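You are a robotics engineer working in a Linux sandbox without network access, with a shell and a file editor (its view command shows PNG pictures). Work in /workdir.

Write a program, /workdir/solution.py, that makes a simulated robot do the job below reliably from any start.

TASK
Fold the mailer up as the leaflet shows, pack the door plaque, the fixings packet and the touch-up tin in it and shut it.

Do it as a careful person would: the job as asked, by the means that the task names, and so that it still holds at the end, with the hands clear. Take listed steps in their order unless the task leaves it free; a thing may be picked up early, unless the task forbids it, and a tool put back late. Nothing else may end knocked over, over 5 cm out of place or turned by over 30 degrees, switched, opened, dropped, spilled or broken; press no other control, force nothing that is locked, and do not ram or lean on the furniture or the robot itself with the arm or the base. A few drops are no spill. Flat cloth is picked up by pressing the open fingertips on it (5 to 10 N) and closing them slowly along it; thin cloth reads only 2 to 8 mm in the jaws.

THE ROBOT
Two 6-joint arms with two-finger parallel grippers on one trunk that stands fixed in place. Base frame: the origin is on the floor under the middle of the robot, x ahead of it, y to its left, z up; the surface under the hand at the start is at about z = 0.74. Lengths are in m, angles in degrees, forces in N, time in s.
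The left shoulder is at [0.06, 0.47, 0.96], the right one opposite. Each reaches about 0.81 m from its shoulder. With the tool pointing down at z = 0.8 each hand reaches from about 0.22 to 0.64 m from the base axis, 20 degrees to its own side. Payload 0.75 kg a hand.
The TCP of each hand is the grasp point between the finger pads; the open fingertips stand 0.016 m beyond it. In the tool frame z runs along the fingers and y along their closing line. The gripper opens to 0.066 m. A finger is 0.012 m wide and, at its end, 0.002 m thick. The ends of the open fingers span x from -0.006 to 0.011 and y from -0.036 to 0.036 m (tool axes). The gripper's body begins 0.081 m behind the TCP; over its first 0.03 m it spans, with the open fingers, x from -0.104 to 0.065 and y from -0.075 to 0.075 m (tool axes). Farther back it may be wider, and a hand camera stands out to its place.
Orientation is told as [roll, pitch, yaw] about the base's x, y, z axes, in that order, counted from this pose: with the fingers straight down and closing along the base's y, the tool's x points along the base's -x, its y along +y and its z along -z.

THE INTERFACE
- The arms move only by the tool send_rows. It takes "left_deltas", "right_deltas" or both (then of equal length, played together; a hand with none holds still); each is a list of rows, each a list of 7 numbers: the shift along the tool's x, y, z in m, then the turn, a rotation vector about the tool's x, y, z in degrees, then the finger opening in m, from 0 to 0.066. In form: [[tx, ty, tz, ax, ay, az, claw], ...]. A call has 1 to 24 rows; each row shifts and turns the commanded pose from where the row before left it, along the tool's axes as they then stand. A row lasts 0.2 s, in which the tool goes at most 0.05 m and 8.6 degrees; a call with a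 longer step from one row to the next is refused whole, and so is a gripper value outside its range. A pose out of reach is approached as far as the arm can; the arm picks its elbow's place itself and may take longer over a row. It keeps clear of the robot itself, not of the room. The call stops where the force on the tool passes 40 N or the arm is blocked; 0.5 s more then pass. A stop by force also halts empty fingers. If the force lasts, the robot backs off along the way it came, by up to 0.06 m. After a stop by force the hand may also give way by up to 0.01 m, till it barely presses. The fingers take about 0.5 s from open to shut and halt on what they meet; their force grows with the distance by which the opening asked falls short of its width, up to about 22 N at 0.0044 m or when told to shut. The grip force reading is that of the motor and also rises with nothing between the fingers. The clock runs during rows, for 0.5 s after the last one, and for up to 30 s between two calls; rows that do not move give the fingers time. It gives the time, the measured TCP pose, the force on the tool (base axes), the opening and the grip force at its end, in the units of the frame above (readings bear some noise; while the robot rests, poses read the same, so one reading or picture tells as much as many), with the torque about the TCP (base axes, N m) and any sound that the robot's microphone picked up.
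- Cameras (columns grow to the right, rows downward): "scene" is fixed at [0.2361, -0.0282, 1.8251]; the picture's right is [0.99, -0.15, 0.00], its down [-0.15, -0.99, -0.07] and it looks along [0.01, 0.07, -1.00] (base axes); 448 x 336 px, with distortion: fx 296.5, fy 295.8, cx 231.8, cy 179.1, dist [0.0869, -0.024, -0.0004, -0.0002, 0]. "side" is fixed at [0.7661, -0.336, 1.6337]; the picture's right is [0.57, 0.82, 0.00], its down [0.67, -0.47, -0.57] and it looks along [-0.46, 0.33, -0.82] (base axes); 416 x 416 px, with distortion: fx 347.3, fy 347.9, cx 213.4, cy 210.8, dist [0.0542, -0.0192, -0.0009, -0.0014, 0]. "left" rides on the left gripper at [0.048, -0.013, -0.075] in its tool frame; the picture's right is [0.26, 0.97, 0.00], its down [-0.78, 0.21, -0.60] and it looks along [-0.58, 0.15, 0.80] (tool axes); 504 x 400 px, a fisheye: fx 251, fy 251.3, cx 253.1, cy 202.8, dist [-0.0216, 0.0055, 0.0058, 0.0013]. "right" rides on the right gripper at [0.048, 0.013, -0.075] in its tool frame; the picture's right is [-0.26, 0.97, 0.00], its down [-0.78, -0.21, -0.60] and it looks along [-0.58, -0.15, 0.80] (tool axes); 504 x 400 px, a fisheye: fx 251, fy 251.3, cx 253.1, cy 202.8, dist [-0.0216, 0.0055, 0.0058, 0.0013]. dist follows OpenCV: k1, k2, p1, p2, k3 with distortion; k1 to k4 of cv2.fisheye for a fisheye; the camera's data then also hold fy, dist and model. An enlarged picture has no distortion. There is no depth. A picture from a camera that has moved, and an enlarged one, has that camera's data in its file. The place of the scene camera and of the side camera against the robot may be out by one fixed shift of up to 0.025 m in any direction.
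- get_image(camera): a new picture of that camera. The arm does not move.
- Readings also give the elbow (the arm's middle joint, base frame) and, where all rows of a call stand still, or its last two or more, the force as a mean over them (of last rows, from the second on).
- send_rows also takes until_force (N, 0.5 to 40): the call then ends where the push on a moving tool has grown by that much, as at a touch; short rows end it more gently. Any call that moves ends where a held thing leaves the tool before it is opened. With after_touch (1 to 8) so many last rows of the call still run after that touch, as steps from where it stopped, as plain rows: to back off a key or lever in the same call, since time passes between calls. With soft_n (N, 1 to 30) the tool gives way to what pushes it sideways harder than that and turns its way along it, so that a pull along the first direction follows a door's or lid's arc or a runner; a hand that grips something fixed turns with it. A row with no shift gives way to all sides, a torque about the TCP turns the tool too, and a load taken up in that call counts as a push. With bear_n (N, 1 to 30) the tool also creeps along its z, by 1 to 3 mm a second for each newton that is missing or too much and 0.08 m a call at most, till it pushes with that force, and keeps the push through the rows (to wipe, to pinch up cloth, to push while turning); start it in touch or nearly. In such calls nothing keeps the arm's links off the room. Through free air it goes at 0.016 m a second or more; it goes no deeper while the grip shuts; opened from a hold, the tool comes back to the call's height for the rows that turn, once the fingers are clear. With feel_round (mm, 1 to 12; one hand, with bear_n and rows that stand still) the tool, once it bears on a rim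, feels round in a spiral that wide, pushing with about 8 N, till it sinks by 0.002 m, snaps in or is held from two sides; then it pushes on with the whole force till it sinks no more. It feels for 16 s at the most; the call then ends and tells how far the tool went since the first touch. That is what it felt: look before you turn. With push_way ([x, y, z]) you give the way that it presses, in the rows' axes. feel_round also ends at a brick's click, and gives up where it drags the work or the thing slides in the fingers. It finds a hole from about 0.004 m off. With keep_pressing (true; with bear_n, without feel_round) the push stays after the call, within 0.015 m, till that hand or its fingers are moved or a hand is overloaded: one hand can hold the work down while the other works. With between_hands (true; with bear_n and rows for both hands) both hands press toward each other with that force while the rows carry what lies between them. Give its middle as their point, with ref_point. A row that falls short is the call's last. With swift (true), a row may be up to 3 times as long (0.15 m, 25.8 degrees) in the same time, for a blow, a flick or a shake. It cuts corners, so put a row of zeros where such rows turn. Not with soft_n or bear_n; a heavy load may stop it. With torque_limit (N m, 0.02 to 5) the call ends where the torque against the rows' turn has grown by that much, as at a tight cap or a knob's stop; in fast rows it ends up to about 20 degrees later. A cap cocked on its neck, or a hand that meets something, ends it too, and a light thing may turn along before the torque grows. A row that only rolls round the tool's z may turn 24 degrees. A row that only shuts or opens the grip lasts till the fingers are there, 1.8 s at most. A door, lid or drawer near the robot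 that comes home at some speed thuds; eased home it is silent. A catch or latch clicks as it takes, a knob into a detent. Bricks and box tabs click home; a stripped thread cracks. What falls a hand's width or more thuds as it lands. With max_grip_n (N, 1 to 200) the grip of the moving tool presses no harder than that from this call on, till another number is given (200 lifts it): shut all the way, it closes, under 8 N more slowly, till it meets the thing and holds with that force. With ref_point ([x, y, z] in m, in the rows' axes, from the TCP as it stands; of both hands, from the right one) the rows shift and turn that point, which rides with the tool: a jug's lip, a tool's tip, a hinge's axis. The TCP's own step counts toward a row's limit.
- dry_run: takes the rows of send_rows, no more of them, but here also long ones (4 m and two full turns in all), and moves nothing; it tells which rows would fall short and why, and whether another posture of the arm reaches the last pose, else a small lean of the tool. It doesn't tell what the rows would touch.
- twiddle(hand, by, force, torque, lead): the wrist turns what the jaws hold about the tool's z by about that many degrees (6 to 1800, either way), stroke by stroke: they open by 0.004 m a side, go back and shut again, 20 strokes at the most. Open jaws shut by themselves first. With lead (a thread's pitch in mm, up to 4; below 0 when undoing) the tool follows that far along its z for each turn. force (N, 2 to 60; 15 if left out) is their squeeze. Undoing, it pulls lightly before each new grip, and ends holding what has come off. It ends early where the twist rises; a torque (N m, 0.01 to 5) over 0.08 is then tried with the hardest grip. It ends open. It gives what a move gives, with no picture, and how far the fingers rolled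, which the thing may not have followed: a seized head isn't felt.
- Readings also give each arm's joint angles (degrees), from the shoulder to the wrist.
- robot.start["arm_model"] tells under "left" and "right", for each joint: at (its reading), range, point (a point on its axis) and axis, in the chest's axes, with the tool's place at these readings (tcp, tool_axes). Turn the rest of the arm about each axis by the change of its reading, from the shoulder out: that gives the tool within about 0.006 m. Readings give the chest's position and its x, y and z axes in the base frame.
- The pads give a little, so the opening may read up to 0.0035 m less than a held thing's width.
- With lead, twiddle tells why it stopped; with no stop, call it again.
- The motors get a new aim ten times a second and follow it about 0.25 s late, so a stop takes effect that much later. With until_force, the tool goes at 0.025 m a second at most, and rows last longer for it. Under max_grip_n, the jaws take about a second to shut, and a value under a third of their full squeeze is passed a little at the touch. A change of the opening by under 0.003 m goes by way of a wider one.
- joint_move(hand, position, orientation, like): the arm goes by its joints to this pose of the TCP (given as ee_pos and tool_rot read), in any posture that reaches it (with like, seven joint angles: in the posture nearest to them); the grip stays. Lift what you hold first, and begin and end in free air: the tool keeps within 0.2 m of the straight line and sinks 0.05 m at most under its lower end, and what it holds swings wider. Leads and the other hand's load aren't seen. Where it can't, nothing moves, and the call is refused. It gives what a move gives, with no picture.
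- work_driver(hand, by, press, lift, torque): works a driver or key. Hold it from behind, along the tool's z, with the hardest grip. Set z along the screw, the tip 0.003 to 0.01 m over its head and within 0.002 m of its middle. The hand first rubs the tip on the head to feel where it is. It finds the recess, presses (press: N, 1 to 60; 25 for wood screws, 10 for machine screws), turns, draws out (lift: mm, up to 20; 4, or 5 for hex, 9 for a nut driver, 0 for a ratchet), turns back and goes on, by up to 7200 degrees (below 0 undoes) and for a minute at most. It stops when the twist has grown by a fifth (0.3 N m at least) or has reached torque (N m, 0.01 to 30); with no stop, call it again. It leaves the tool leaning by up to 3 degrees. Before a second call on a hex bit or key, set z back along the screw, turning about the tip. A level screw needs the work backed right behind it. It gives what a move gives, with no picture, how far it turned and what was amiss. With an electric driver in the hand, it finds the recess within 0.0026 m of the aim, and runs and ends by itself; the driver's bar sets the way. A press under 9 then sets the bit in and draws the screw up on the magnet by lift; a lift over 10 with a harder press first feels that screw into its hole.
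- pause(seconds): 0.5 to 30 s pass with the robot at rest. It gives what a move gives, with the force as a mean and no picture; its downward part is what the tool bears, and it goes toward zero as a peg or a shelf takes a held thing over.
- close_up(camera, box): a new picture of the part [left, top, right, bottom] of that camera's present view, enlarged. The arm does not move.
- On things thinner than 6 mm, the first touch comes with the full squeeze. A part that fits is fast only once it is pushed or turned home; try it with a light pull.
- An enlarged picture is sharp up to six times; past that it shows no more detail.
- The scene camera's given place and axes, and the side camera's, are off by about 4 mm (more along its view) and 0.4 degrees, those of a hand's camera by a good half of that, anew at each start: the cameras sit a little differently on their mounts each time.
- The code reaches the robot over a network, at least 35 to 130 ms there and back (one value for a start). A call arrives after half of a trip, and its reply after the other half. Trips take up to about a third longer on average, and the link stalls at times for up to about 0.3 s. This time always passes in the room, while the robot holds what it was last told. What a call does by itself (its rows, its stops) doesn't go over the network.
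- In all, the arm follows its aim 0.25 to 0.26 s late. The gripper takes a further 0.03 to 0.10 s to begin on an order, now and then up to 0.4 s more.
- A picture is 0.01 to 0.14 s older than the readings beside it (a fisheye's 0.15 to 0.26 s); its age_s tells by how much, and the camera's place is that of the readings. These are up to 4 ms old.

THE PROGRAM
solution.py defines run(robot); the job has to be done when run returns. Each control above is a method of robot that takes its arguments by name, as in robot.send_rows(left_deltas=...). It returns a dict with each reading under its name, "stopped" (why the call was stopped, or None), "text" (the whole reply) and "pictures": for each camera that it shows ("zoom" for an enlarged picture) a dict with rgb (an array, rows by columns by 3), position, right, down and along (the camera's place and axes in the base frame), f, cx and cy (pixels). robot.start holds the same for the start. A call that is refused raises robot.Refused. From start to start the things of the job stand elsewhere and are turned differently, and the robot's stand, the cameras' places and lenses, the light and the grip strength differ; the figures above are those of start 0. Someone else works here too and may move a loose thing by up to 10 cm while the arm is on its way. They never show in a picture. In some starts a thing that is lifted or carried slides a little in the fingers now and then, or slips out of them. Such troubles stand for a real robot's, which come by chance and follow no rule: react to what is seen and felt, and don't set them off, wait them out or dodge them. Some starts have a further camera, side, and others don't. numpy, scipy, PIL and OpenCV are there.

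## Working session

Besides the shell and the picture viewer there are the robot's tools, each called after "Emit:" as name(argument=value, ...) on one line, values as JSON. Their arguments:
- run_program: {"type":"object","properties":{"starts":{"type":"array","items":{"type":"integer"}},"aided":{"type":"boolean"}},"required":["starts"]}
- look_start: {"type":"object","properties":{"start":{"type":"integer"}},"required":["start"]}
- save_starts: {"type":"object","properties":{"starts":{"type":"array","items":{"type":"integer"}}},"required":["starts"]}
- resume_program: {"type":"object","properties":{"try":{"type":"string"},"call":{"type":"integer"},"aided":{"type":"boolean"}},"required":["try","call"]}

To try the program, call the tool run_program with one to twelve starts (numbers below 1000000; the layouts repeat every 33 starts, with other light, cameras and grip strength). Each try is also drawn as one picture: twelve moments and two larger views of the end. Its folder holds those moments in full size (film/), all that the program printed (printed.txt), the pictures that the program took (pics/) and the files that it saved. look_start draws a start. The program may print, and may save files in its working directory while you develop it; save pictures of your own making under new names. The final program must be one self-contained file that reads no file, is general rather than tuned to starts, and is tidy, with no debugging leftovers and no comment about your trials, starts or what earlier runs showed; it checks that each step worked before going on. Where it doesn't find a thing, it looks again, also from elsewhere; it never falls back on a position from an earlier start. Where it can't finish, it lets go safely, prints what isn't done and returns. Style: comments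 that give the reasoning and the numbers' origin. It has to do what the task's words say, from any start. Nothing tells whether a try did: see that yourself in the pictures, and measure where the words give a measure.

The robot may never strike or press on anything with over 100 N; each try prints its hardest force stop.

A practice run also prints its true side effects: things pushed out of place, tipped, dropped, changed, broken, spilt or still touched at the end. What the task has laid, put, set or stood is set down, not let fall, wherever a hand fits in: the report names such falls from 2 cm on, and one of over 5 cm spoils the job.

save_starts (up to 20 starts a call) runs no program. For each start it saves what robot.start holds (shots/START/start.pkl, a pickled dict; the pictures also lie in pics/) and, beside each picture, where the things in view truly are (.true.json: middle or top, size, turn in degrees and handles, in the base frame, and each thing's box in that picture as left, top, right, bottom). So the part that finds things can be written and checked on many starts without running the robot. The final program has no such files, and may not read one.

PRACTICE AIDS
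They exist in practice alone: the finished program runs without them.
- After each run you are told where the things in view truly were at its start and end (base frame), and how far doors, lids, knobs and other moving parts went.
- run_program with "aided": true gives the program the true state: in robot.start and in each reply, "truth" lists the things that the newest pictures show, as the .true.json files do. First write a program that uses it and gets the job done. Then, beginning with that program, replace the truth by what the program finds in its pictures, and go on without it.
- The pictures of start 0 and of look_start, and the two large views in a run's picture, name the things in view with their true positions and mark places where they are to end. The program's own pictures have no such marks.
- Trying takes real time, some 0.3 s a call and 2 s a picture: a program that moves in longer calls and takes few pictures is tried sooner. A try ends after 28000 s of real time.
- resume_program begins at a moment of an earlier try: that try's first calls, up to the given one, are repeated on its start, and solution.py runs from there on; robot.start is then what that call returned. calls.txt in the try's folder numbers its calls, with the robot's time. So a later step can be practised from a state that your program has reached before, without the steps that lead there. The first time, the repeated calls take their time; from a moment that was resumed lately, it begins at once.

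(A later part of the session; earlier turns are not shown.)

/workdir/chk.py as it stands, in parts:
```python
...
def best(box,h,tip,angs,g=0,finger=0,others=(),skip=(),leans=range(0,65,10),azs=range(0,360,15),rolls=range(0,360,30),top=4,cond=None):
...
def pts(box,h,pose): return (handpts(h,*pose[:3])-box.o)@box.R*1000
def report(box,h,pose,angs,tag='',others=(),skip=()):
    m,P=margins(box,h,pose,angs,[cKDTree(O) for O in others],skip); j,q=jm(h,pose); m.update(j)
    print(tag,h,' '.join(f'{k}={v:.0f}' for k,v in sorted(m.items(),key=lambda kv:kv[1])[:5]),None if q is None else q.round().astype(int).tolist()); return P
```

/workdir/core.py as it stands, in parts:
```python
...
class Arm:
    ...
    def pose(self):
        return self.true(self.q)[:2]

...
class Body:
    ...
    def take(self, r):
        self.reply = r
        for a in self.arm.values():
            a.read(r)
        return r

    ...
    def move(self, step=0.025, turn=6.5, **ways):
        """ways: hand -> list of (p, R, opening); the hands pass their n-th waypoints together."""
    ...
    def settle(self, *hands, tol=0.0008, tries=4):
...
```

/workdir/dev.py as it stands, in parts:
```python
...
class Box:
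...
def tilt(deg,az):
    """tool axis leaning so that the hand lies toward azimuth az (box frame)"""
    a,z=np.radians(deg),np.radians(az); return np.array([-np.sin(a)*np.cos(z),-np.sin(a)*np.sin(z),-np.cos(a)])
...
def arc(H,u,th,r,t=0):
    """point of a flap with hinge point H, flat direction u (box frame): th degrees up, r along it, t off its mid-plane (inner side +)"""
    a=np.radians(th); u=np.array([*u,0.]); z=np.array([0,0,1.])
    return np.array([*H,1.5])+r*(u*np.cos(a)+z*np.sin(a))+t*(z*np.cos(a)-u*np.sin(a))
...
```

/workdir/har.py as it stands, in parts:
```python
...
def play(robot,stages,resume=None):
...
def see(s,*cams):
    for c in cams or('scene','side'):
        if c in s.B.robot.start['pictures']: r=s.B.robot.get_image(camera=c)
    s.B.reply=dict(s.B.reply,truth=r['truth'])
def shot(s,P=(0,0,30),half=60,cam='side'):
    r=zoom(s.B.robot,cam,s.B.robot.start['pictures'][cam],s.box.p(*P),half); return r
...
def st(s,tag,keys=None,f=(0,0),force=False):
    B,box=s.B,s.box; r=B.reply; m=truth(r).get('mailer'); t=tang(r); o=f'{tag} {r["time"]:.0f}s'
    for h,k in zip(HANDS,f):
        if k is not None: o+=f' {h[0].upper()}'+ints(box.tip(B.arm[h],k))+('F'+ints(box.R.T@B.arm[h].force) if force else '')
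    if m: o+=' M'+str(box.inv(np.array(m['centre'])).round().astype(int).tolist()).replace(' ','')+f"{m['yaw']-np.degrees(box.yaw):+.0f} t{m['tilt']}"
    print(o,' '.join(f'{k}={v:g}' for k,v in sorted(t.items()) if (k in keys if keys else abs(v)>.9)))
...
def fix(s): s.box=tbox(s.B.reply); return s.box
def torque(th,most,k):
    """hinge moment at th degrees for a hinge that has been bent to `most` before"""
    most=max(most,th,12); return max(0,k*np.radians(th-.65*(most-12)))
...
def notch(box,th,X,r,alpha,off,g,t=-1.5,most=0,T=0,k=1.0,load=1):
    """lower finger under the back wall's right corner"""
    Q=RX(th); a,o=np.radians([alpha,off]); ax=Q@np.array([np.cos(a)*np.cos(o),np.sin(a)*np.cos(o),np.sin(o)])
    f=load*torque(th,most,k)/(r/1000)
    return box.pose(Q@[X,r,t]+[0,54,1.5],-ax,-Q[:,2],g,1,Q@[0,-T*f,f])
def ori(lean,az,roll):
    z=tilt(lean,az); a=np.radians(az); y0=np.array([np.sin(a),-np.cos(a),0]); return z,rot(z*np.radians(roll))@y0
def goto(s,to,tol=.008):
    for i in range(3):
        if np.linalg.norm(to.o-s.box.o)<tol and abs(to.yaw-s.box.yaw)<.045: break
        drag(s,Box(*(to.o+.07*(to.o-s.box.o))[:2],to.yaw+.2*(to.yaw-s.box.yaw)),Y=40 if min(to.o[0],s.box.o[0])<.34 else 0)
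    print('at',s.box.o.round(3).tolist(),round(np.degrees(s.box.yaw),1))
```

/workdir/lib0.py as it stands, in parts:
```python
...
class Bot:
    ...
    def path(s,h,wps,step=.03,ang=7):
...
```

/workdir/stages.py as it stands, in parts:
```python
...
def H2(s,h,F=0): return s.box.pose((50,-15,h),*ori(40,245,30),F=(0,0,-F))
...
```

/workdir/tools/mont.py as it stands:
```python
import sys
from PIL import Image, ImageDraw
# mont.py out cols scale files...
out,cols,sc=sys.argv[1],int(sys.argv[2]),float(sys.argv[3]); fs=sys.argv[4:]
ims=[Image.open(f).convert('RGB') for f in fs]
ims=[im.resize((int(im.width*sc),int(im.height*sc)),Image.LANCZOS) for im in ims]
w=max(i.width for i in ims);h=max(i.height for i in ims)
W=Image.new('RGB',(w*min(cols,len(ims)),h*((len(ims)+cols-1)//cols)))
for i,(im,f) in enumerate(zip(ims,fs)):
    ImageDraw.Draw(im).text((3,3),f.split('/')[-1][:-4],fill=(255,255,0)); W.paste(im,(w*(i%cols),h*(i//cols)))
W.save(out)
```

```bash
cd /workdir; cat vis.py vis2.py chk.py; ls runs/044_start27 runs/044_start27/pics | head -80
```

```text
import numpy as np, cv2
from scipy.spatial.transform import Rotation as Rot
from lib0 import project
def rot(v): return cv2.Rodrigues(np.asarray(v,float))[0]
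T=1.5
def _panels():
    P={}
    def sym(h): return h+[(-x,y) for x,y in h[::-1]]
    notch=[(11*np.cos(a),-118.7+11*np.sin(a)) for a in np.radians([90,67,45,22,0])]
    # name: parent, pivot, axis, outline
    P['floor']=(None,None,None,sym([(93.3,-54),(93.3,54)]))
    P['front']=('floor',(0,-54),(-1,0),sym(notch[1:]+[(89.9,-118.7),(89.9,-54)]))
    P['back']=('floor',(0,54),(1,0),sym([(89.9,54),(89.9,118.9)]))
    P['lid']=('back',(0,118.9),(1,0),sym([(82,118.9),(82,223.6)]))
    P['tuck']=('lid',(0,223.6),(1,0),sym([(77,223.6)]+[(55+22*np.cos(a),260+22*np.sin(a)) for a in np.radians([0,22,45,67,90])]))
    ear=[(89.9,57.2),(135.5,57.2),(139,61),(139,100.4),(114.5,114.7),(89.9,116)]
    for s,n in((1,'R'),(-1,'L')):
        def add(name,parent,x,poly): P[name+n]=(parent,(s*x,0),(0,-s),[(s*a,b) for a,b in poly])
        add('outer','floor',93.3,[(93.3,-54),(98,-55),(158.3,-55),(158.3,55),(98,55),(93.3,54)])
        add('top','outer'+n,158.3,[(158.3,-50.5),(165.2,-50.5),(165.2,50.5),(158.3,50.5)])
        h=[(165.2,-50),(226.8,-48),(226.8,-39),(230.2,-36.5),(230.2,-20),(226.8,-17.5)]
        add('inner','top'+n,165.2,h+[(a,-b) for a,b in h[::-1]])
        add('earB','back',89.9,ear); add('earF','front',89.9,[(a,-b) for a,b in ear])
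        add('wing','lid',82,[(82,122),(90,122.3),(96.5,124.8),(109.3,132.6),(118.6,141),(128.3,152.5),(137.3,165.4),(137.3,196.5),(82,217)])
    out={}
    for k,(pa,pv,ax,poly) in P.items():
        poly=np.array(poly,float)
        if cv2.contourArea(poly.astype(np.float32),True)<0: poly=poly[::-1]
        out[k]=dict(parent=pa,poly=poly,pivot=None if pv is None else np.array([*pv,0.]),axis=None if ax is None else np.array([*ax,0.]))
    return out
PANELS=_panels()
def _samples(step=5):
    for k,p in PANELS.items():
        pts=[];tan=[];free=[]
        for a,b in zip(p['poly'],np.roll(p['poly'],-1,0)):
            L=np.linalg.norm(b-a); t=(b-a)/L; n=np.array([t[1],-t[0]]); m=max(1,int(L/step))
            if L<4: continue
            for i in range(m):
                q=a+t*L*(i+.5)/m
                pts.append([*q,0]); tan.append([*t,0])
                free.append(not any(cv2.pointPolygonTest(o['poly'].astype(np.float32),tuple(map(float,q+.6*n)),False)>0 for j,o in PANELS.items() if j!=k))
        if k=='floor':
            for sx in(1,-1):
                for sy in(1,-1):
                    for d in(-7.5,-2.5,2.5,7.5):
                        for e in(1,-1): pts.append([sx*86.4+e*2.5,sy*28.2+d,0]); tan.append([0,-e,0]); free.append(True)
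                    for e in(1,-1): pts.append([sx*86.4,sy*28.2+e*11.4,0]); tan.append([e,0,0]); free.append(True)
        p['pts'],p['tan'],p['free']=np.array(pts),np.array(tan),np.array(free)
_samples()
def fold(ang):
    """4x4 placement of each panel in the box frame (mm) for hinge angles in degrees"""
    F={}
    for k,p in PANELS.items():
        M=np.eye(4)
        if p['parent']:
            R=rot(p['axis']*np.radians(ang.get(k,0))); M[:3,:3]=R; M[:3,3]=p['pivot']-R@p['pivot']; M=F[p['parent']]@M
        F[k]=M
    return F
FLAT=np.vstack([p['pts'][p['free']] for p in PANELS.values()])+[0,0,T]
FLATN=np.cross(np.vstack([p['tan'][p['free']] for p in PANELS.values()]),[0,0,1])
def sample(img,uv):
    uv=np.asarray(uv,np.float32); sh=uv.shape[:-1]; uv=uv.reshape(-1,2); n=len(uv)
    pad=(-n)%1000; uv=np.vstack([uv,np.zeros((pad,2),np.float32)]).reshape(-1,1000,2)
    return cv2.remap(img,uv,None,cv2.INTER_LINEAR,borderMode=cv2.BORDER_CONSTANT,borderValue=float('nan')).reshape(-1)[:n].reshape(sh)
def classes(rgb):
    """+1 card, -1 coloured background, 0 dark"""
    f=cv2.GaussianBlur(rgb.astype(np.float32),(0,0),1)+4; lo=f.min(2); 
    top=np.percentile(lo,97); white=np.median(f[lo>.85*top],0)
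    g=f/white; sat=1-g.min(2)/g.max(2)
    S=np.zeros(lo.shape,np.float32); S[(sat>.25)&(g.max(2)>.2)]=-1; S[(sat<.18)&(g.min(2)>.55)]=1
    return S,g
def moved(c,w,t,about):
    R=rot(w); d=dict(c)
    for k in('right','down','along'): d[k]=R@c[k]
    d['position']=about+R@(c['position']-about)+t
    return d
def fit_cam(c,o,Rb,about,coarse=True):
    """true camera pose from the flat blank; turn about `about` and shift"""
    S,g=classes(c['rgb']); W=lambda P:o+P@Rb.T/1000
    x=np.zeros(6)
    if coarse:
        Sb=cv2.GaussianBlur(S,(0,0),2); Pi,Po=W(FLAT[::3]-6*FLATN[::3]),W(FLAT[::3]+6*FLATN[::3]); PP=np.vstack([Pi,Po]); sg=np.r_[np.ones(len(Pi)),-np.ones(len(Po))]
        G=np.radians(np.arange(-8,8.1,2)); best=-1e9
        for w in np.stack(np.meshgrid(G,G,G),-1).reshape(-1,3):
            s=np.nansum(sample(Sb,project(moved(c,w,0,about),PP))*sg)
            if s>best: best,x[:3]=s,w
    I=np.ascontiguousarray(cv2.GaussianBlur(g.min(2),(0,0),.7)).astype(np.float32)
    P=W(FLAT); N=FLATN@Rb.T; sig=np.array([.1,.1,.1,.02,.02,.02])
    for r in(16,12,8,6,4,3,3):
        cc=moved(c,x[:3],x[3:],about); uv=project(cc,P); t=project(cc,P+np.cross([0,0,1],N)*.001)-uv
        n=np.stack([t[:,1],-t[:,0]],1); n/=np.linalg.norm(n,axis=1,keepdims=True); n*=np.sign(np.sum(n*(project(cc,P+N*.001)-uv),1))[:,None]
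        d=np.arange(-r-2,r+2.1,.5); pr=sample(I,uv[:,None]+d[None,:,None]*n[:,None])
        gr=(pr[:,:-4]-pr[:,4:])*(pr[:,:-4]>.55); gr=np.nan_to_num(gr); dd=d[2:-2]
        j=np.argmax(gr*np.exp(-.5*(dd/r)**2)*(np.abs(dd)<=r),1); j=np.clip(j,1,len(dd)-2); i=np.arange(len(j))
        a,b_,e=gr[i,j-1],gr[i,j],gr[i,j+1]; off=dd[j]+.5*np.clip(.5*(a-e)/np.minimum(a-2*b_+e,-1e-6),-1,1)
        ok=(b_>.15)&np.isfinite(pr).all(1)&((P-cc['position'])@cc['along']>0)
        if ok.sum()<12: return None
        tg=uv+off[:,None]*n
        for it in range(4):
            f=lambda x:np.sum((project(moved(c,x[:3],x[3:],about),P[ok])-tg[ok])*n[ok],1)
            r0=f(x); J=np.stack([(f(x+1e-5*e)-r0)/1e-5 for e in np.eye(6)],1); w=1/(1+(r0/max(.6,r/6))**2)**2
            H=J.T@(J*w[:,None])+np.diag(1/sig**2); x=x-np.linalg.solve(H,J.T@(w*r0)+x/sig**2)
    return dict(x=x,n=int((np.abs(r0)<1).sum()),rms=float(np.sqrt(np.sum(w*r0**2)/w.sum())),cov=np.linalg.inv(H),cam=moved(c,x[:3],x[3:],about),res=r0,ok=ok)
def draw(c,o,Rb,ang={},sc=1,col=(255,0,0)):
    im=cv2.resize(c['rgb'],None,fx=sc,fy=sc,interpolation=cv2.INTER_CUBIC); F=fold(ang)
    for k,p in PANELS.items():
        P=(p['pts']+[0,0,T])@F[k][:3,:3].T+F[k][:3,3]
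        for u in (project(c,o+P@Rb.T/1000)+.5)*sc-.5:
            if np.all(np.abs(u)<5000): cv2.circle(im,tuple(np.round(u).astype(int).tolist()),1,col,-1)
    return im
from core import *
from vis import PANELS, fold, FLAT, FLATN, sample, classes, T, draw

def finger_edges(gap):
    P, along = [], []
    for s in (1, -1):
        a, b = np.array([7.74, 0, 16.3]), np.array([-1.69, 0, 16.3])
        for p, q, ts in ((a, b, np.linspace(.2, .8, 6)), (b, np.array([-17.95, 4.27, -30]), np.linspace(.06, .8, 10)),
                         (np.array([14.47, 14.4, -15]), a + [0, 2.14, 0], np.linspace(.2, .92, 10))):
            P += [((p + (q - p) * t) / 1000 + [0, gap / 2, 0]) * [1, s, 1] for t in ts]
            along += [unit(q - p) * [s, 1, s]] * len(ts)
    return np.array(P), np.array(along)

def gauss_newton(f, x, prior, scale, rounds=3):
    for _ in range(rounds):
        r = f(x)
        J = np.stack([(f(x + 1e-5 * e) - r) / 1e-5 for e in np.eye(len(x))], 1)
        w = 1 / (1 + (r / scale) ** 2) ** 2
        H = J.T @ (J * w[:, None])
        x = x - np.linalg.solve(H + np.diag(prior ** -2.), J.T @ (w * r) + x / prior ** 2)
    return x, r, H

def fit_mount(c, gap):
    I = cv2.GaussianBlur(np.minimum(c["rgb"][..., 0], 150).astype(np.float32), (0, 0), .6)
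    P, along = finger_edges(gap)
    x = np.zeros(6)
    for r in (20, 12, 8, 5, 3, 2, 2):
        cc = nudged(c, x, c["position"])
        uv = project(cc, P)
        t = project(cc, P + along * 1e-4) - uv
        n = t[:, ::-1] * [-1, 1] / np.linalg.norm(t, axis=1, keepdims=True)
        d = np.arange(-r - 1.5, r + 1.6, .25)
        prof = sample(I, uv[:, None] + d[:, None] * n[:, None])
        rise = prof[:, 12:] - prof[:, :-12]
        target, ok = uv + d[6:-6][rise.argmax(1)][:, None] * n, rise.max(1) > 15
        x, res, H = gauss_newton(lambda x: np.sum((project(nudged(c, x, c["position"]), P) - target) * n, 1)[ok],
                                 x, 3 * Arm.PRIOR[11:], max(.5, r / 5))
    return x, H, np.sum(np.abs(res) < .7) / len(P)

def cam_axes(c):
    return np.stack([c["right"], c["down"], c["along"]], 1)

def sqrt_info(H, floor):
    C = np.linalg.inv(H + np.eye(len(H))) + np.diag(floor ** 2)
    return np.linalg.cholesky(np.linalg.inv(C)).T

def fit_arm(arm, views, mount, box_o, box_R):
    """views: (q, camera in tool axes, fitted camera in the world, point it was fitted about, information)"""
    def residuals(th):
        out = [th / Arm.PRIOR, mount[1] @ (th[11:] - mount[0])]
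        for q, c_tool, seen, about, W in views:
            c = arm.camera(c_tool, q, th)
            Q = cam_axes(seen) @ cam_axes(c).T
            r = W @ np.r_[rotvec(Q), seen["position"] - about - Q @ (c["position"] - about)]
            out.append(r / (1 + r @ r / 25) ** .4)
        return np.concatenate(out)
    s = least_squares(residuals, arm.th, x_scale=Arm.PRIOR)
    return s.x, np.linalg.norm(s.fun[23:].reshape(-1, 6), axis=1)
"""offline reach / clearance checks"""
from dev import *
from scipy.spatial import cKDTree
def boxpts(x,y,z,d=5):
    g=[np.linspace(a,b,max(2,int((b-a)/d)+1)) for a,b in(x,y,z)]
    P=np.stack(np.meshgrid(*g),-1).reshape(-1,3)
    on=np.any([(P[:,i]==g[i][0])|(P[:,i]==g[i][-1]) for i in range(3)],0); return P[on]
def finger():
    P=[]
    for h in np.r_[0:30:2,30:85:4]:
        w=np.interp(h,[0,46,60,85],[4.7,19.5,27,27]); cx=np.interp(h,[0,46],[3,1.5])
        yi=np.interp(h,[0,60,85],[0,6,6]); yo=np.interp(h,[0,47,55,85],[2.1,24,25.5,25.5]); wo=np.interp(h,[0,31,60,85],[4.7,12,20,20])
        for t in np.linspace(-1,1,7): P+=[[cx+t*w,yi,16.3-h],[cx+t*wo,yo,16.3-h]]
        for s in(1,-1):
            for t in(.33,.66): P.append([cx+s*(w+(wo-w)*t),yi+(yo-yi)*t,16.3-h])
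    return np.array(P)
FING=finger()
def BODY(h):
    s=-1 if h=='left' else 1
    return np.vstack([boxpts((-20,20),(-73,73),(-105,-72),7),boxpts((42,65),(s*13-14,s*13+14),(-95,-64),7),boxpts((20,55),(-10,10),(-120,-95),9),
      boxpts((-104,-55),(-23,23),(-135,-84),8),boxpts((-60,-20),(-20,20),(-150,-110),9),boxpts((-30,30),(-38,38),(-200,-105),10)])
BODYS={h:BODY(h) for h in HANDS}
def handpts(h,p,R,g):
    F=FING+[0,g*500,0]; return p+np.vstack([F,F*[1,-1,1],BODYS[h]])@R.T/1000
TIPMASK=np.r_[FING[:,2]>12,FING[:,2]>12,np.zeros(len(BODYS['left']),bool)]
def paneldist(P,ang):
    """P in box frame mm -> {panel: signed clearance of each point}"""
    out={}
    for k,M in fold(ang).items():
        Q=(P-[0,0,1.5]-M[:3,3])@M[:3,:3]; poly=PANELS[k]['poly']; a=poly; b=np.roll(poly,-1,0); e=b-a
        d=Q[:,None,:2]-a; t=np.clip((d*e).sum(2)/(e*e).sum(1),0,1); dist=np.linalg.norm(d-t[...,None]*e,axis=2).min(1)
        cr=((a[:,1]>Q[:,None,1])!=(b[:,1]>Q[:,None,1]))&(Q[:,None,0]<e[:,0]*(Q[:,None,1]-a[:,1])/np.where(e[:,1]==0,1e-9,e[:,1])+a[:,0])
        ins=cr.sum(1)%2==1; dz=np.abs(Q[:,2])-1.5
        out[k]=np.where(ins,dz,np.hypot(dist,np.maximum(dz,0)))
    return out
START=pickle.load(open('/workdir/shots/27/start.pkl','rb'))
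ARMS={h:Arm(h,START) for h in HANDS}
def check(box,ang,tag='',near=8,q0=None,**poses):
    s=f'{tag:10s}'; P={}
    for h,(p,R,g,*_) in poses.items():
        a=ARMS[h]; q=a.q
        p0,R0,_=a.fk(q); dr=rotvec(R0.T@R)
        for t in np.linspace(0,1,8)[1:]:
            if q is not None: q=a.ik(p0+(p-p0)*t,R0@rot(dr*t),q)
        s+=f' {h[0].upper()}:'+('NOIK' if q is None else str(np.degrees(q).round().astype(int).tolist()).replace(' ','')+('LIM' if np.any(q<a.limits[:,0]+.05)|np.any(q>a.limits[:,1]-.05) else ''))
        W=handpts(h,p,R,g); P[h]=(W-box.o)@box.R*1000
        s+=f' lowbody{P[h][2*len(FING):,2].min():.0f}'
        for k,d in paneldist(P[h],ang).items():
            m=d[~TIPMASK].min()
            if m<near and not (k=='floor' and m>3): s+=f' {k}={m:.0f}'
    if len(P)==2: s+=f' | hands {cKDTree(P["left"]).query(P["right"])[0].min():.0f}'
    print(s); return P
def picture(scenes,out='/workdir/view/a.png',sc=.9):
    rows=[]
    for P,ang in scenes:
        ims=[]
        for u,v,o in(((1,0,0),(0,1,0),(270,290)),((1,0,0),(0,0,1),(270,400)),((0,1,0),(0,0,1),(240,400))):
            im=np.full((int(440*sc),int(540*sc),3),255,np.uint8); pr=lambda Q:(np.stack([Q@u+o[0],o[1]-Q@v],1)*sc).astype(int)
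            for h,c in(('left',(200,120,0)),('right',(0,120,230))):
                for x,y in pr(P[h]) if h in P else []: cv2.circle(im,(int(x),int(y)),1,c,-1)
            for k,M in fold(ang).items():
                Q=np.c_[PANELS[k]['poly'],np.zeros(len(PANELS[k]['poly']))]@M[:3,:3].T+M[:3,3]+[0,0,1.5]; cv2.polylines(im,[pr(Q).astype(np.int32)],True,(0,0,0),1,cv2.LINE_AA)
            ims.append(im)
        rows.append(np.hstack(ims))
    cv2.imwrite(out,np.vstack(rows))
def ori(lean,az,roll):
    """tool z, y: leaning toward az; roll=0: fingers close along the level line across the lean, camera up; 90: closing in the lean's plane"""
    z=tilt(lean,az); a=np.radians(az); y0=np.array([np.sin(a),-np.cos(a),0]); return z,rot(z*np.radians(roll))@y0
def solve(h,p,R):
    a=ARMS[h]; best=None
    for q0 in (a.q,a.q+[0,.3,0,.8,-.5,0],a.q+[0,.3,0,-.8,-.5,0]):
        q=a.ik(p,R,q0)
        if q is None: continue
        q=(q+np.pi)%(2*np.pi)-np.pi
        if q[4]<0: q=q+[0,0,0,np.pi,-2*q[4],np.pi]; q=(q+np.pi)%(2*np.pi)-np.pi
        return q
HGT=np.r_[16.3-FING[:,2],16.3-FING[:,2]]
def margins(box,h,pose,angs,others=(),skip=()):
    p,R,g=pose[:3]; W=handpts(h,p,R,g); P=(W-box.o)@box.R*1000; n=2*len(FING); m={}
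    m['table']=P[n:,2].min()-6; m['ftable']=((P[:n,2]-min(P[:n][HGT<3,2].min(),3))/np.maximum(HGT,1))[HGT>10].min()*100
    m['stand']=np.maximum(W[:,0]-.21,W[:,2]-.85).min()*1000
    far=np.r_[HGT>14,np.ones(len(P)-n,bool)]; w=np.r_[np.clip(50/np.maximum(HGT,1),1,3),np.ones(len(P)-n)]
    for ang in angs:
        for k,d in paneldist(P[far],ang).items():
            if k not in skip: m[k]=min(m.get(k,99),((d-(0 if True else 2))*w[far]).min())
    for O in others: m['hand']=min(m.get('hand',99),O.query(P)[0].min()-8)
    return m,P
def jm(h,pose):
    q=solve(h,*pose[:2]); a=ARMS[h]
    if q is None: return {'ik':-99},None
    d=np.degrees(q); lim=np.degrees(a.limits)
    return {'shoulder':(66-d[1])*2,'elbow':d[2]-35,'wrist':min(d[4]-10,120-d[4])*2,'roll':165-abs(d[5]),'fore':150-abs(d[3])},d
def best(box,h,tip,angs,g=0,finger=0,others=(),skip=(),leans=range(0,65,10),azs=range(0,360,15),rolls=range(0,360,30),top=4,cond=None):
    out=[]; trees=[cKDTree(O) for O in others]
    for l in leans:
        for az in (azs if l else list(azs)[:1]):
            for r in rolls:
                z,y=ori(l,az,r)
                if cond and not cond(z,y): continue
                pose=box.pose(tip,z,y,g,finger); W=handpts(h,*pose[:3])
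                if W[2*len(FING):,2].min()<TABLE+.005 or np.maximum(W[:,0]-.205,W[:,2]-.845).min()<0: continue
                m,P=margins(box,h,pose,angs,trees,skip); out.append([min(m.values()),l,az,r,m,pose])
    out.sort(key=lambda o:-o[0]); res=[]
    for o in out:
        if len(res)>=top and o[0]<res[top-1][0]: break
        j,q=jm(h,o[5]); o[4].update(j); o[0]=min(o[4].values()); res.append(o+[q]); res.sort(key=lambda o:-o[0])
    for o in res[:top]: print(f'  {h} {tip} lean {o[1]} az {o[2]} roll {o[3]}:',' '.join(f'{k}={v:.0f}' for k,v in sorted(o[4].items(),key=lambda kv:kv[1])[:4]),None if o[6] is None else o[6].round().astype(int).tolist())
    return res
def pts(box,h,pose): return (handpts(h,*pose[:3])-box.o)@box.R*1000
def report(box,h,pose,angs,tag='',others=(),skip=()):
    m,P=margins(box,h,pose,angs,[cKDTree(O) for O in others],skip); j,q=jm(h,pose); m.update(j)
    print(tag,h,' '.join(f'{k}={v:.0f}' for k,v in sorted(m.items(),key=lambda kv:kv[1])[:5]),None if q is None else q.round().astype(int).tolist()); return P
runs/044_start27:
calls.txt
ck_back3.pkl
film
film.png
pics
printed.txt
solution.py

runs/044_start27/pics:
045_scene.json
045_scene.png
046_side.json
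046_side.png
059_zoom.json
059_zoom.png
060_zoom.json
060_zoom.png
064_zoom.json
064_zoom.png
065_zoom.json
065_zoom.png
```

View /workdir/runs/044_start27/film.png

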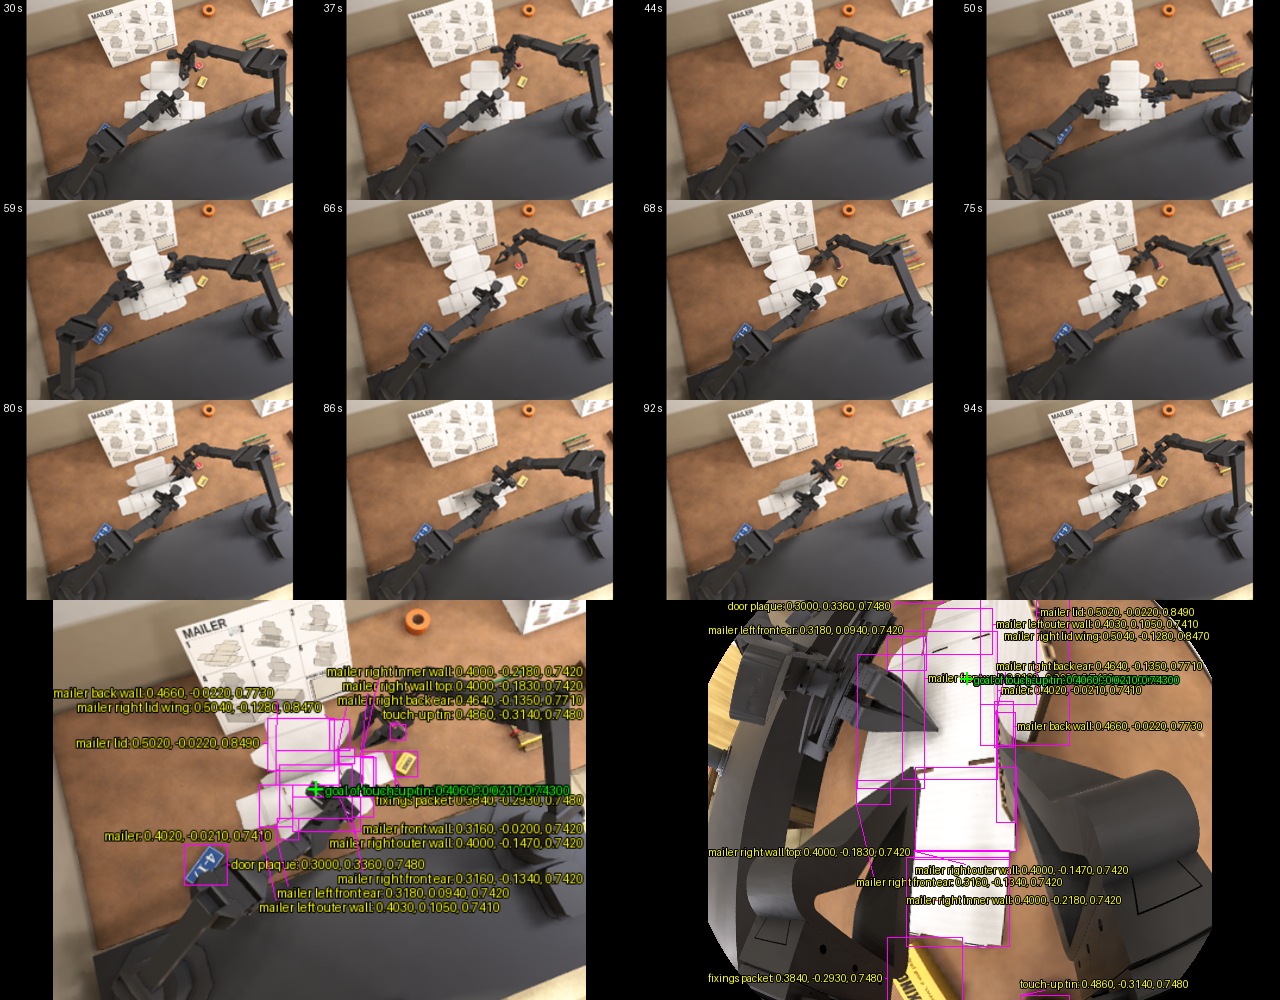

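```bash
cd /workdir; python3 tools/mont.py view/a.png 2 1 runs/044_start27/pics/0{59,60,64,65}_zoom.png; cat runs/044_start27/printed.txt | tail -30; cat lib0.py | head -60; ls runs | tail -50
```

```text
held 75s R[115,130,20] M[0,0,1]+0 t0 back=21.1 earBR=0.1 front=0.2 lid=9.5 wingR=1.3
in 77s R[78,114,15] M[-1,0,1]+0 t0 back=23.1 earBR=0.3 front=0.2 lid=9.3 wingR=3
45 79s R[75,96,39] M[-1,0,1]+0 t0 back=44.5 earBR=1.4 front=0.2 lid=3.5 wingR=-2.2
0.0372
85 80s R[76,60,58] M[-1,0,1]+0 t0 back=84.4 earBR=1.4 front=0.2 lid=-11.7 wingR=-12.3
0.0372
115 82s R[76,31,53] M[-1,-1,1]+0 t0 back=114.4 earBR=1.4 front=0.2 lid=-17.8 wingR=-35.1
0.038
130 84s R[76,20,48] M[-1,-1,1]+0 t0 back=126.1 earBR=0.9 front=0.2 lid=-16.8 wingR=-12.3
0.0375
145 86s R[76,16,44] M[-1,-1,1]+0 t0 back=133.2 earBR=0.1 front=0.2 lid=-30.6 wingR=-1.3
0.0375
held 90s R[76,15,44] M[-1,-1,1]-1 t0 back=133.9 earBR=-0 front=0.2 lid=-31.9 wingR=-1
105 92s R[76,35,55] M[-1,-1,1]-1 t0 back=109.6 earBR=-0.4 front=0.2 lid=-14.4 wingR=-8.1
rest 94s R[135,69,92] M[-1,-1,1]-1 t0 back=73.4 earBR=-0.4 front=0.2 lid=-13.4 wingR=-8.4
== back3 call 52
import numpy as np, time
from scipy.spatial.transform import Rotation as Rot
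np.set_printoptions(precision=4,suppress=True,linewidth=200)
R0=np.diag([-1.,1,-1])
def rpy2R(a): return Rot.from_euler('xyz',a,degrees=True).as_matrix()@R0
def R2rpy(R): return Rot.from_matrix(R@R0).as_euler('xyz',degrees=True)
class Bot:
    def __init__(s,robot):
        s.r=robot; s.last=robot.start
        s.cmd={h:[np.array(s.last[h+'_ee_pos']),rpy2R(s.last[h+'_tool_rot']),min(.066,s.last[h+'_opening'])] for h in('left','right')}
    def meas(s,h): return np.array(s.last[h+'_ee_pos']),rpy2R(s.last[h+'_tool_rot'])
    def path(s,h,wps,step=.03,ang=7):
        p,R,g=s.cmd[h]; out=[]
        for w in wps:
            p2=p if w[0] is None else np.array(w[0],float); R2=R if w[1] is None else w[1]; g2=g if len(w)<3 or w[2] is None else w[2]
            rv=Rot.from_matrix(R.T@R2).as_rotvec()
            n=int(max(1,np.ceil(np.linalg.norm(p2-p)/step),np.ceil(np.degrees(np.linalg.norm(rv))/ang)))
            for i in range(1,n+1): out.append((p+(p2-p)*i/n,R@Rot.from_rotvec(rv*i/n).as_matrix(),g2))
            p,R,g=p2,R2,g2
        return out
    def go(s,left=None,right=None,step=.03,ang=7,**kw):
        P={h:s.path(h,w,step,ang) for h,w in(('left',left),('right',right)) if w}
        n=max(map(len,P.values()))
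        for h in P: P[h]+= [P[h][-1]]*(n-len(P[h]))
        for k in range(0,n,24):
            a={}
            for h in P:
                p,R,g=s.cmd[h]; rows=[]
                for p2,R2,g2 in P[h][k:k+24]:
                    rows.append([*map(float,R.T@(p2-p)),*map(float,Rot.from_matrix(R.T@R2).as_rotvec(degrees=True)),float(g2)]); p,R,g=p2,R2,g2
                a[h+'_deltas']=rows; s.cmd[h]=[p,R,g]
            s.last=s.r.send_rows(**a,**kw)
            if s.last['stopped']:
                print('STOP',s.last['stopped'])
                if 'measured one' in s.last['stopped']:
                    for h in s.cmd: s.cmd[h][:2]=s.meas(h)
                break
        return s.last
    def show(s,tag=''):
        for h in('left','right'):
            p,R=s.meas(h); c=s.cmd[h]
            print(tag,h,'t',s.last['time'],'p',p,'err mm',((p-c[0])*1000).round(1),'rot err',Rot.from_matrix(R@c[1].T).as_rotvec(degrees=True).round(1),'F',s.last[h+'_wrist_force'],'open',s.last[h+'_opening'])
import cv2
def project(c,P):
    P=np.atleast_2d(P)-c['position']; x=P@c['right'];y=P@c['down'];z=P@c['along']
    m=c.get('model'); fy=c.get('fy',c['f'])
    if m=='fisheye':
        r=np.hypot(x,y)+1e-12; th=np.arctan2(r,z); k=c['dist']
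        d=th*(1+k[0]*th**2+k[1]*th**4+k[2]*th**6+k[3]*th**8); u,v=d*x/r,d*y/r
    else:
        u,v=x/z,y/z
        if m=='radial':
            k1,k2,p1,p2,k3=c['dist']; r2=u*u+v*v; s=1+k1*r2+k2*r2**2+k3*r2**3
            u,v=u*s+2*p1*u*v+p2*(r2+2*u*u),v*s+p1*(r2+2*v*v)+2*p2*u*v
    return np.stack([c['f']*u+c['cx'],fy*v+c['cy']],1)
def zoom(robot,cam,c,P,half):
    u,v=project(c,P)[0]; H,W=c['rgb'].shape[:2]
    hw=half; hh=half*H/W
    u=min(max(u,hw),W-hw); v=min(max(v,hh),H-hh)
    return robot.close_up(camera=cam,box=[int(u-hw),int(v-hh),int(u+hw),int(v+hh)])
003_start2
004_start27
005_start27
006_start27
007_start17
007_start27
008_start27
009_start17
009_start27
010_start27
011_start27
012_start27
013_start27
014_start27
015_start27
016_start27
017_start27
018_start27
019_start27
020_start27
021_start27
022_start27
023_start27
024_start27
025_start27
026_start27
027_start27
028_start27
029_start27
030_start27
031_start27
032_start27
033_start27
034_start27
035_start27
036_start27
037_start27
038_start27
039_start27
040_start27
041_start27
042_start27
043_start27
044_start27
```

View /workdir/view/a.png

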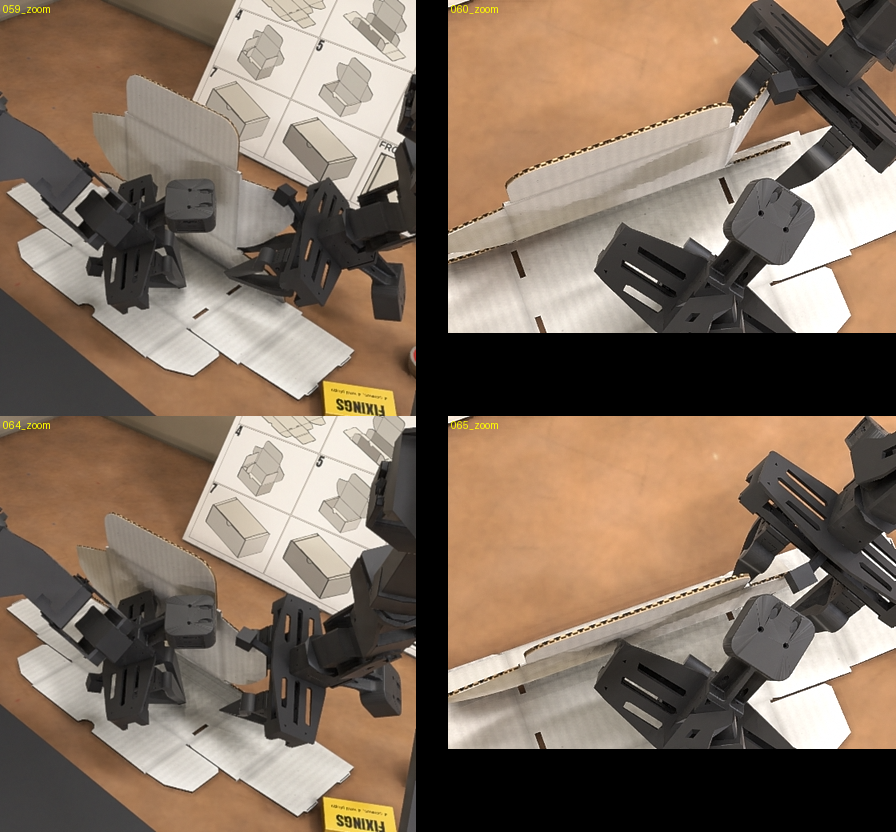

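```bash
cd /workdir; cat > /tmp/f1.py <<'E'
import sys; sys.path.insert(0,'/workdir')
from chk import *
from har import notch
for bx in(.40,.425):
    box=Box(bx,-.02,np.radians(-92)); print('box',bx)
    def A(th,X=76,r=58,t=-1.5):
        al,off=[np.interp(th,[15,28,40,50,65,85,100,115,145],v) for v in([26,28,30,32,34,35,35,34,32],[25,20,10,3,-5,-14,-22,-30,-42])]
        return notch(box,th,X,r,al,off,.036,t)
    for th,X,r in((21,150,85),(21,76,58),(60,76,58),(145,76,58)): report(box,'right',A(th,X,r),[],f'back {th}')
    report(box,'left',box.pose((50,-15,3),*ori(40,245,30)),[],'H2')
    base=dict(back=73,lid=-13,wingR=-8)
    res=best(box,'left',(45,15,3),[dict(base,front=a) for a in(90,115,140)],leans=(30,40,50),azs=range(130,230,10),rolls=range(0,360,15),skip=('floor',))
    O=pts(box,'left',res[0][5])
    for th,l,r in((0,5,66),(0,35,58),(40,38,58),(90,30,55),(140,10,55),(140,25,55)):
        for y in(1,-1):
            report(box,'right',box.pose(arc((45,-54),(0,-1),th,r,-1.5),tilt(l,-90),[0,y,0],.04,-y),[dict(base,front=th)],f'{th} {l} {y}',[O],skip=('front','floor'))
E
python3 /tmp/f1.py
```

```text
box 0.4
back 21 right table=18 shoulder=20 elbow=37 roll=41 ftable=51 [13, 56, 72, 64, 73, 124]
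back 21 right table=9 shoulder=17 ftable=35 elbow=36 roll=39 [22, 58, 71, 69, 66, 126]
back 60 right table=11 shoulder=26 elbow=43 ftable=69 roll=76 [22, 53, 78, 71, 70, 89]
back 145 right table=39 wrist=53 shoulder=61 elbow=71 ftable=74 [33, 36, 106, 67, 37, 25]
H2 left table=15 stand=23 shoulder=24 elbow=37 wrist=44 [67, 54, 72, -52, 32, 50]
  left (45, 15, 3) lean 30 az 170 roll 180: lid=-1 front=-0 earBL=1 back=2 [49, 62, 51, 31, 52, 111]
  left (45, 15, 3) lean 30 az 170 roll 0: lid=-1 front=0 shoulder=6 back=8 [49, 63, 49, 30, 53, -68]
  left (45, 15, 3) lean 40 az 160 roll 45: front=-1 back=-1 lid=-1 shoulder=1 [45, 66, 48, 44, 57, -134]
  left (45, 15, 3) lean 30 az 180 roll 90: lid=-1 front=-1 back=1 shoulder=15 [50, 59, 58, 29, 44, -149]
0 5 1 right stand=5 roll=7 hand=15 earFR=53 shoulder=53 [62, 39, 92, -6, 47, 158]
0 5 -1 right stand=5 hand=10 shoulder=52 earFR=54 elbow=55 [62, 40, 90, -6, 48, -22]
0 35 1 right stand=-37 roll=11 table=36 hand=37 earFR=50 [74, 38, 101, -53, 44, -154]
0 35 -1 right stand=-37 hand=36 table=36 earFR=52 shoulder=54 [74, 39, 100, -52, 45, 25]
40 38 1 right stand=-18 roll=9 hand=30 earFR=51 shoulder=64 [73, 34, 102, -54, 48, -156]
40 38 -1 right stand=-18 hand=29 earFR=52 shoulder=62 elbow=65 [74, 35, 100, -53, 48, 23]
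90 30 1 right roll=-12 hand=14 stand=26 earFR=50 elbow=60 [65, 33, 95, -39, 46, -177]
90 30 -1 right hand=14 stand=26 earFR=51 elbow=58 shoulder=64 [65, 34, 93, -39, 47, 3]
140 10 1 right hand=-8 roll=15 elbow=42 lid=43 back=45 [53, 42, 77, -10, 55, 150]
140 10 -1 right hand=-8 elbow=40 lid=43 back=45 shoulder=46 [53, 43, 75, -10, 56, -30]
140 25 1 right hand=-8 roll=-5 elbow=52 earFR=54 shoulder=55 [58, 39, 87, -31, 45, 170]
140 25 -1 right hand=-8 elbow=51 shoulder=53 earFR=55 lid=64 [58, 39, 86, -31, 46, -10]
box 0.425
back 21 right shoulder=11 table=18 elbow=27 roll=36 ftable=51 [13, 61, 62, 63, 76, 129]
back 21 right shoulder=8 table=9 elbow=26 roll=34 ftable=35 [21, 62, 61, 66, 69, 131]
back 60 right table=11 shoulder=18 elbow=35 ftable=69 roll=72 [21, 57, 70, 69, 72, 93]
back 145 right table=39 shoulder=56 wrist=58 elbow=65 ftable=74 [32, 38, 100, 63, 39, 28]
H2 left table=15 shoulder=20 elbow=34 stand=37 wrist=43 [65, 56, 69, -49, 32, 45]
  left (45, 15, 3) lean 30 az 180 roll 90: lid=-1 front=-1 back=1 shoulder=6 [48, 63, 50, 27, 48, -149]
  left (45, 15, 3) lean 30 az 190 roll 105: front=-1 lid=1 back=4 shoulder=12 [50, 60, 56, 24, 41, -152]
  left (45, 15, 3) lean 40 az 170 roll 195: back=-1 earBL=-1 lid=-1 front=-1 [44, 65, 49, 45, 51, 83]
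  left (45, 15, 3) lean 30 az 180 roll 255: lid=-1 front=-0 shoulder=4 back=6 [48, 64, 47, 27, 50, 46]
0 5 1 right hand=-7 roll=10 stand=29 shoulder=50 earFR=53 [59, 41, 88, -6, 48, 155]
0 5 -1 right hand=-6 stand=30 shoulder=48 elbow=52 earFR=54 [59, 42, 87, -6, 49, -25]
0 35 1 right stand=-12 hand=7 roll=8 table=36 earFR=50 [71, 39, 99, -53, 43, -157]
0 35 -1 right stand=-12 hand=5 table=36 earFR=52 shoulder=52 [71, 40, 98, -52, 44, 22]
40 38 1 right stand=-3 hand=3 roll=6 earFR=51 shoulder=62 [70, 35, 99, -54, 47, -159]
40 38 -1 right stand=-3 hand=0 earFR=52 shoulder=60 elbow=63 [71, 36, 98, -53, 47, 20]
90 30 1 right roll=-14 hand=-6 earFR=50 stand=51 elbow=57 [62, 35, 92, -38, 46, 179]
90 30 -1 right hand=-4 stand=51 earFR=51 elbow=55 shoulder=61 [62, 36, 90, -38, 47, -1]
140 10 1 right hand=-7 roll=18 elbow=37 shoulder=42 lid=43 [50, 45, 72, -9, 57, 147]
140 10 -1 right hand=-7 elbow=35 shoulder=40 lid=43 back=45 [51, 46, 70, -9, 58, -33]
140 25 1 right hand=-7 roll=-1 elbow=48 shoulder=50 earFR=54 [56, 41, 83, -30, 46, 166]
140 25 -1 right hand=-8 elbow=46 shoulder=49 earFR=55 lid=64 [56, 42, 81, -29, 47, -14]
```

```bash
cd /workdir; cat > /tmp/f1.py <<'E'
import sys; sys.path.insert(0,'/workdir')
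from chk import *
box=Box(.415,-.03,np.radians(-95))
base=dict(back=73,lid=-13,wingR=-8)
def push(th,l,mu,r,X,g):
    Q=rot([np.radians(l),0,0])@rot([0,np.radians(mu),0])
    return box.pose(arc((X,-54),(0,-1),th,r,-1.5),Q@[0,0,-1],Q@[0,-1,0],g,1)
for hp in(((-88,15,3),42,180,90),((-88,15,3),42,180,270),((-88,15,3),42,165,90),((-88,15,3),42,165,270),((-88,15,3),45,175,0)):
    O=report(box,'left',box.pose(hp[0],*ori(*hp[1:])),[dict(base,front=a) for a in(90,115,140)],str(hp),skip=('floor','outerL'))
    for th,l,mu,r,g in((0,5,0,66,.05),(0,30,0,58,.066),(40,35,10,58,.066),(90,30,20,55,.04),(140,25,25,55,.036)):
        report(box,'right',push(th,l,mu,r,-70,g),[dict(base,front=th)],f'   {th} {l} {mu}',[O],skip=('front','floor'))
E
python3 /tmp/f1.py
```

```text
((-88, 15, 3), 42, 180, 90) left earFL=1 roll=5 front=13 table=14 earBL=15 [35, 48, 88, 64, 40, 160]
   0 5 0 right hand=-5 shoulder=8 elbow=11 stand=32 earFL=48 [65, 62, 46, -5, 71, -19]
   0 30 0 right stand=3 hand=14 shoulder=17 elbow=23 earFL=43 [72, 57, 58, -34, 62, 2]
   40 35 10 right stand=9 hand=38 elbow=38 shoulder=38 earFL=49 [72, 47, 73, -43, 48, 9]
   90 30 20 right hand=18 elbow=45 wrist=45 shoulder=48 stand=48 [65, 42, 80, -37, 33, 1]
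   140 25 25 right hand=15 wrist=29 shoulder=41 elbow=42 lid=57 [57, 46, 77, -20, 25, -17]
((-88, 15, 3), 42, 180, 270) left earFL=4 wingL=7 table=14 front=14 innerL=17 [34, 48, 86, 63, 41, -19]
   0 5 0 right shoulder=8 elbow=11 hand=22 stand=32 earFL=48 [65, 62, 46, -5, 71, -19]
   0 30 0 right stand=3 shoulder=17 elbow=23 hand=28 earFL=43 [72, 57, 58, -34, 62, 2]
   40 35 10 right stand=9 hand=38 elbow=38 shoulder=38 earFL=49 [72, 47, 73, -43, 48, 9]
   90 30 20 right hand=22 elbow=45 wrist=45 shoulder=48 stand=48 [65, 42, 80, -37, 33, 1]
   140 25 25 right hand=15 wrist=29 shoulder=41 elbow=42 lid=57 [57, 46, 77, -20, 25, -17]
((-88, 15, 3), 42, 165, 90) left roll=7 earBL=7 earFL=11 wingL=12 table=14 [33, 53, 77, 54, 54, 158]
   0 5 0 right hand=1 shoulder=8 elbow=11 stand=32 earFL=48 [65, 62, 46, -5, 71, -19]
   0 30 0 right stand=3 shoulder=17 elbow=23 hand=34 earFL=43 [72, 57, 58, -34, 62, 2]
   40 35 10 right stand=9 elbow=38 shoulder=38 hand=42 earFL=49 [72, 47, 73, -43, 48, 9]
   90 30 20 right hand=24 elbow=45 wrist=45 shoulder=48 stand=48 [65, 42, 80, -37, 33, 1]
   140 25 25 right hand=17 wrist=29 shoulder=41 elbow=42 lid=57 [57, 46, 77, -20, 25, -17]
((-88, 15, 3), 42, 165, 270) left wingL=-1 earBL=10 earFL=13 table=14 innerL=17 [33, 54, 75, 53, 55, -20]
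   0 5 0 right shoulder=8 elbow=11 hand=24 stand=32 earFL=48 [65, 62, 46, -5, 71, -19]
   0 30 0 right stand=3 shoulder=17 elbow=23 earFL=43 hand=45 [72, 57, 58, -34, 62, 2]
   40 35 10 right stand=9 elbow=38 shoulder=38 hand=46 earFL=49 [72, 47, 73, -43, 48, 9]
   90 30 20 right hand=27 elbow=45 wrist=45 shoulder=48 stand=48 [65, 42, 80, -37, 33, 1]
   140 25 25 right hand=17 wrist=29 shoulder=41 elbow=42 lid=57 [57, 46, 77, -20, 25, -17]
((-88, 15, 3), 45, 175, 0) left earFL=3 wingL=7 table=10 innerL=13 earBL=16 [33, 50, 84, 64, 46, -114]
   0 5 0 right shoulder=8 elbow=11 hand=19 stand=32 earFL=48 [65, 62, 46, -5, 71, -19]
   0 30 0 right stand=3 shoulder=17 elbow=23 hand=42 earFL=43 [72, 57, 58, -34, 62, 2]
   40 35 10 right stand=9 elbow=38 shoulder=38 hand=42 earFL=49 [72, 47, 73, -43, 48, 9]
   90 30 20 right hand=19 elbow=45 wrist=45 shoulder=48 stand=48 [65, 42, 80, -37, 33, 1]
   140 25 25 right hand=12 wrist=29 shoulder=41 elbow=42 lid=57 [57, 46, 77, -20, 25, -17]
```

```bash
cd /workdir; cat >> stages.py <<'E'
def out(s): goto(s,Box(.415,-.03,np.radians(-95)))
def H3(s,h,F=0): return s.box.pose((-82,15,h),*ori(42,172,270),F=(0,0,-F))
def FR(s,th,r,l,mu=0,g=.05,N=0,up=0,z=None,t=-1,X=-62):
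    Q=rot([np.radians(l),0,0])@rot([0,np.radians(mu),0]); p=arc((X,-54),(0,-1),th,r,t)
    if z is not None: p[2]=z
    a=np.radians(th); return s.box.pose(p,Q@[0,0,-1],Q@[0,-1,0],g,1,np.array([0,N*np.cos(a)+up*np.sin(a),up*np.cos(a)-N*np.sin(a)]))
KF=('front','back','lid','earFL','earFR','outerL')
def hold3(s):
    B=s.B; b=s.box
    B.move(left=[H2(s,7),b.pose((30,-40,90),*ori(40,245,30))],right=[b.pose((170,30,130),*ori(40,0,90),.04)])
    B.move(left=[b.pose((-110,-10,110),*ori(42,172,270)),H3(s,60),H3(s,30)],right=[FR(s,0,90,15,20,z=130,X=100),FR(s,0,73,5,10,z=60),FR(s,0,73,5,10,z=30)],free=True); see(s); fix(s)
    B.move(left=[H3(s,14)],right=[FR(s,0,73,5,10,z=12)],free=True); B.settle('left','right'); B.move(left=[H3(s,7),H3(s,7,14),None],step=.003); st(s,'held',force=True); fix(s)
def front1(s):
    B=s.B; p=lambda tag:st(s,tag,KF,f=(None,1),force=True); N,L=11,64.7; A=lambda th,d,l=5,**k:FR(s,th,L+d,l,10,**k)
    B.move(right=[A(0,5,z=4),A(0,4,z=0),A(0,4,z=0,up=-3),None,A(0,-1,z=0,N=N,up=-2),None,A(0,-1,z=0,N=N,up=-6),None],step=.004); p('dig')
    B.move(right=[A(t,-1,5+t/2,N=N,up=1+torque(t,0,.48)/.065) for t in range(0,31,3)]+[None]*5); p('up')
    B.move(right=[A(t,-1,5+t/2,N=N*t/30) for t in(24,18,12,8)]+[A(7,8,12)]); p('let go')
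def front2(s):
    B=s.B; p=lambda tag:st(s,tag,KF,f=(None,1),force=True); L=64.7; A=lambda th,d,l=30,**k:FR(s,th,L+d,l,10,g=.066,**k)
    B.move(right=[A(0,9,z=8),A(0,6,z=1),A(0,6,z=1,up=-3),None,A(0,-7,z=1,up=-2,N=2),None],step=.006); p('under')
    def C(t,m=30):
        r,l,mu,g,tt=[np.interp(t,[0,40,60,90,140],v) for v in([58,58,56,55,55],[30,35,35,30,25],[10,10,15,20,25],[.066,.066,.05,.04,.036],[-3,-3,-2,-1.5,-1.5])]
        f=torque(t,m,.48)/(r/1000); return FR(s,t,r,l,mu,g,up=f,N=.3*f,t=tt)
    a0=0
    for a in(30,60,90,120,145):
        B.move(right=[C(t) for t in np.linspace(a0,a,7)[1:]]); a0=a; p(a)
    B.take(B.robot.pause(seconds=3)); p('held'); shot(s,(-40,0,50),70)
    B.move(right=[C(t,145) for t in np.linspace(145,70,10)[1:]]+[FR(s,70,80,30,20,.04,t=-15)]); p('rest')
E
cat > solution.py <<'E'
from stages import *
def run(robot):
    play(robot,[out,back3,hold3,front1,front2],(43,"back2"))
E
sed -i 's/        if a in(115,145): shot.*//' stages.py
```

```text
(no output)
```

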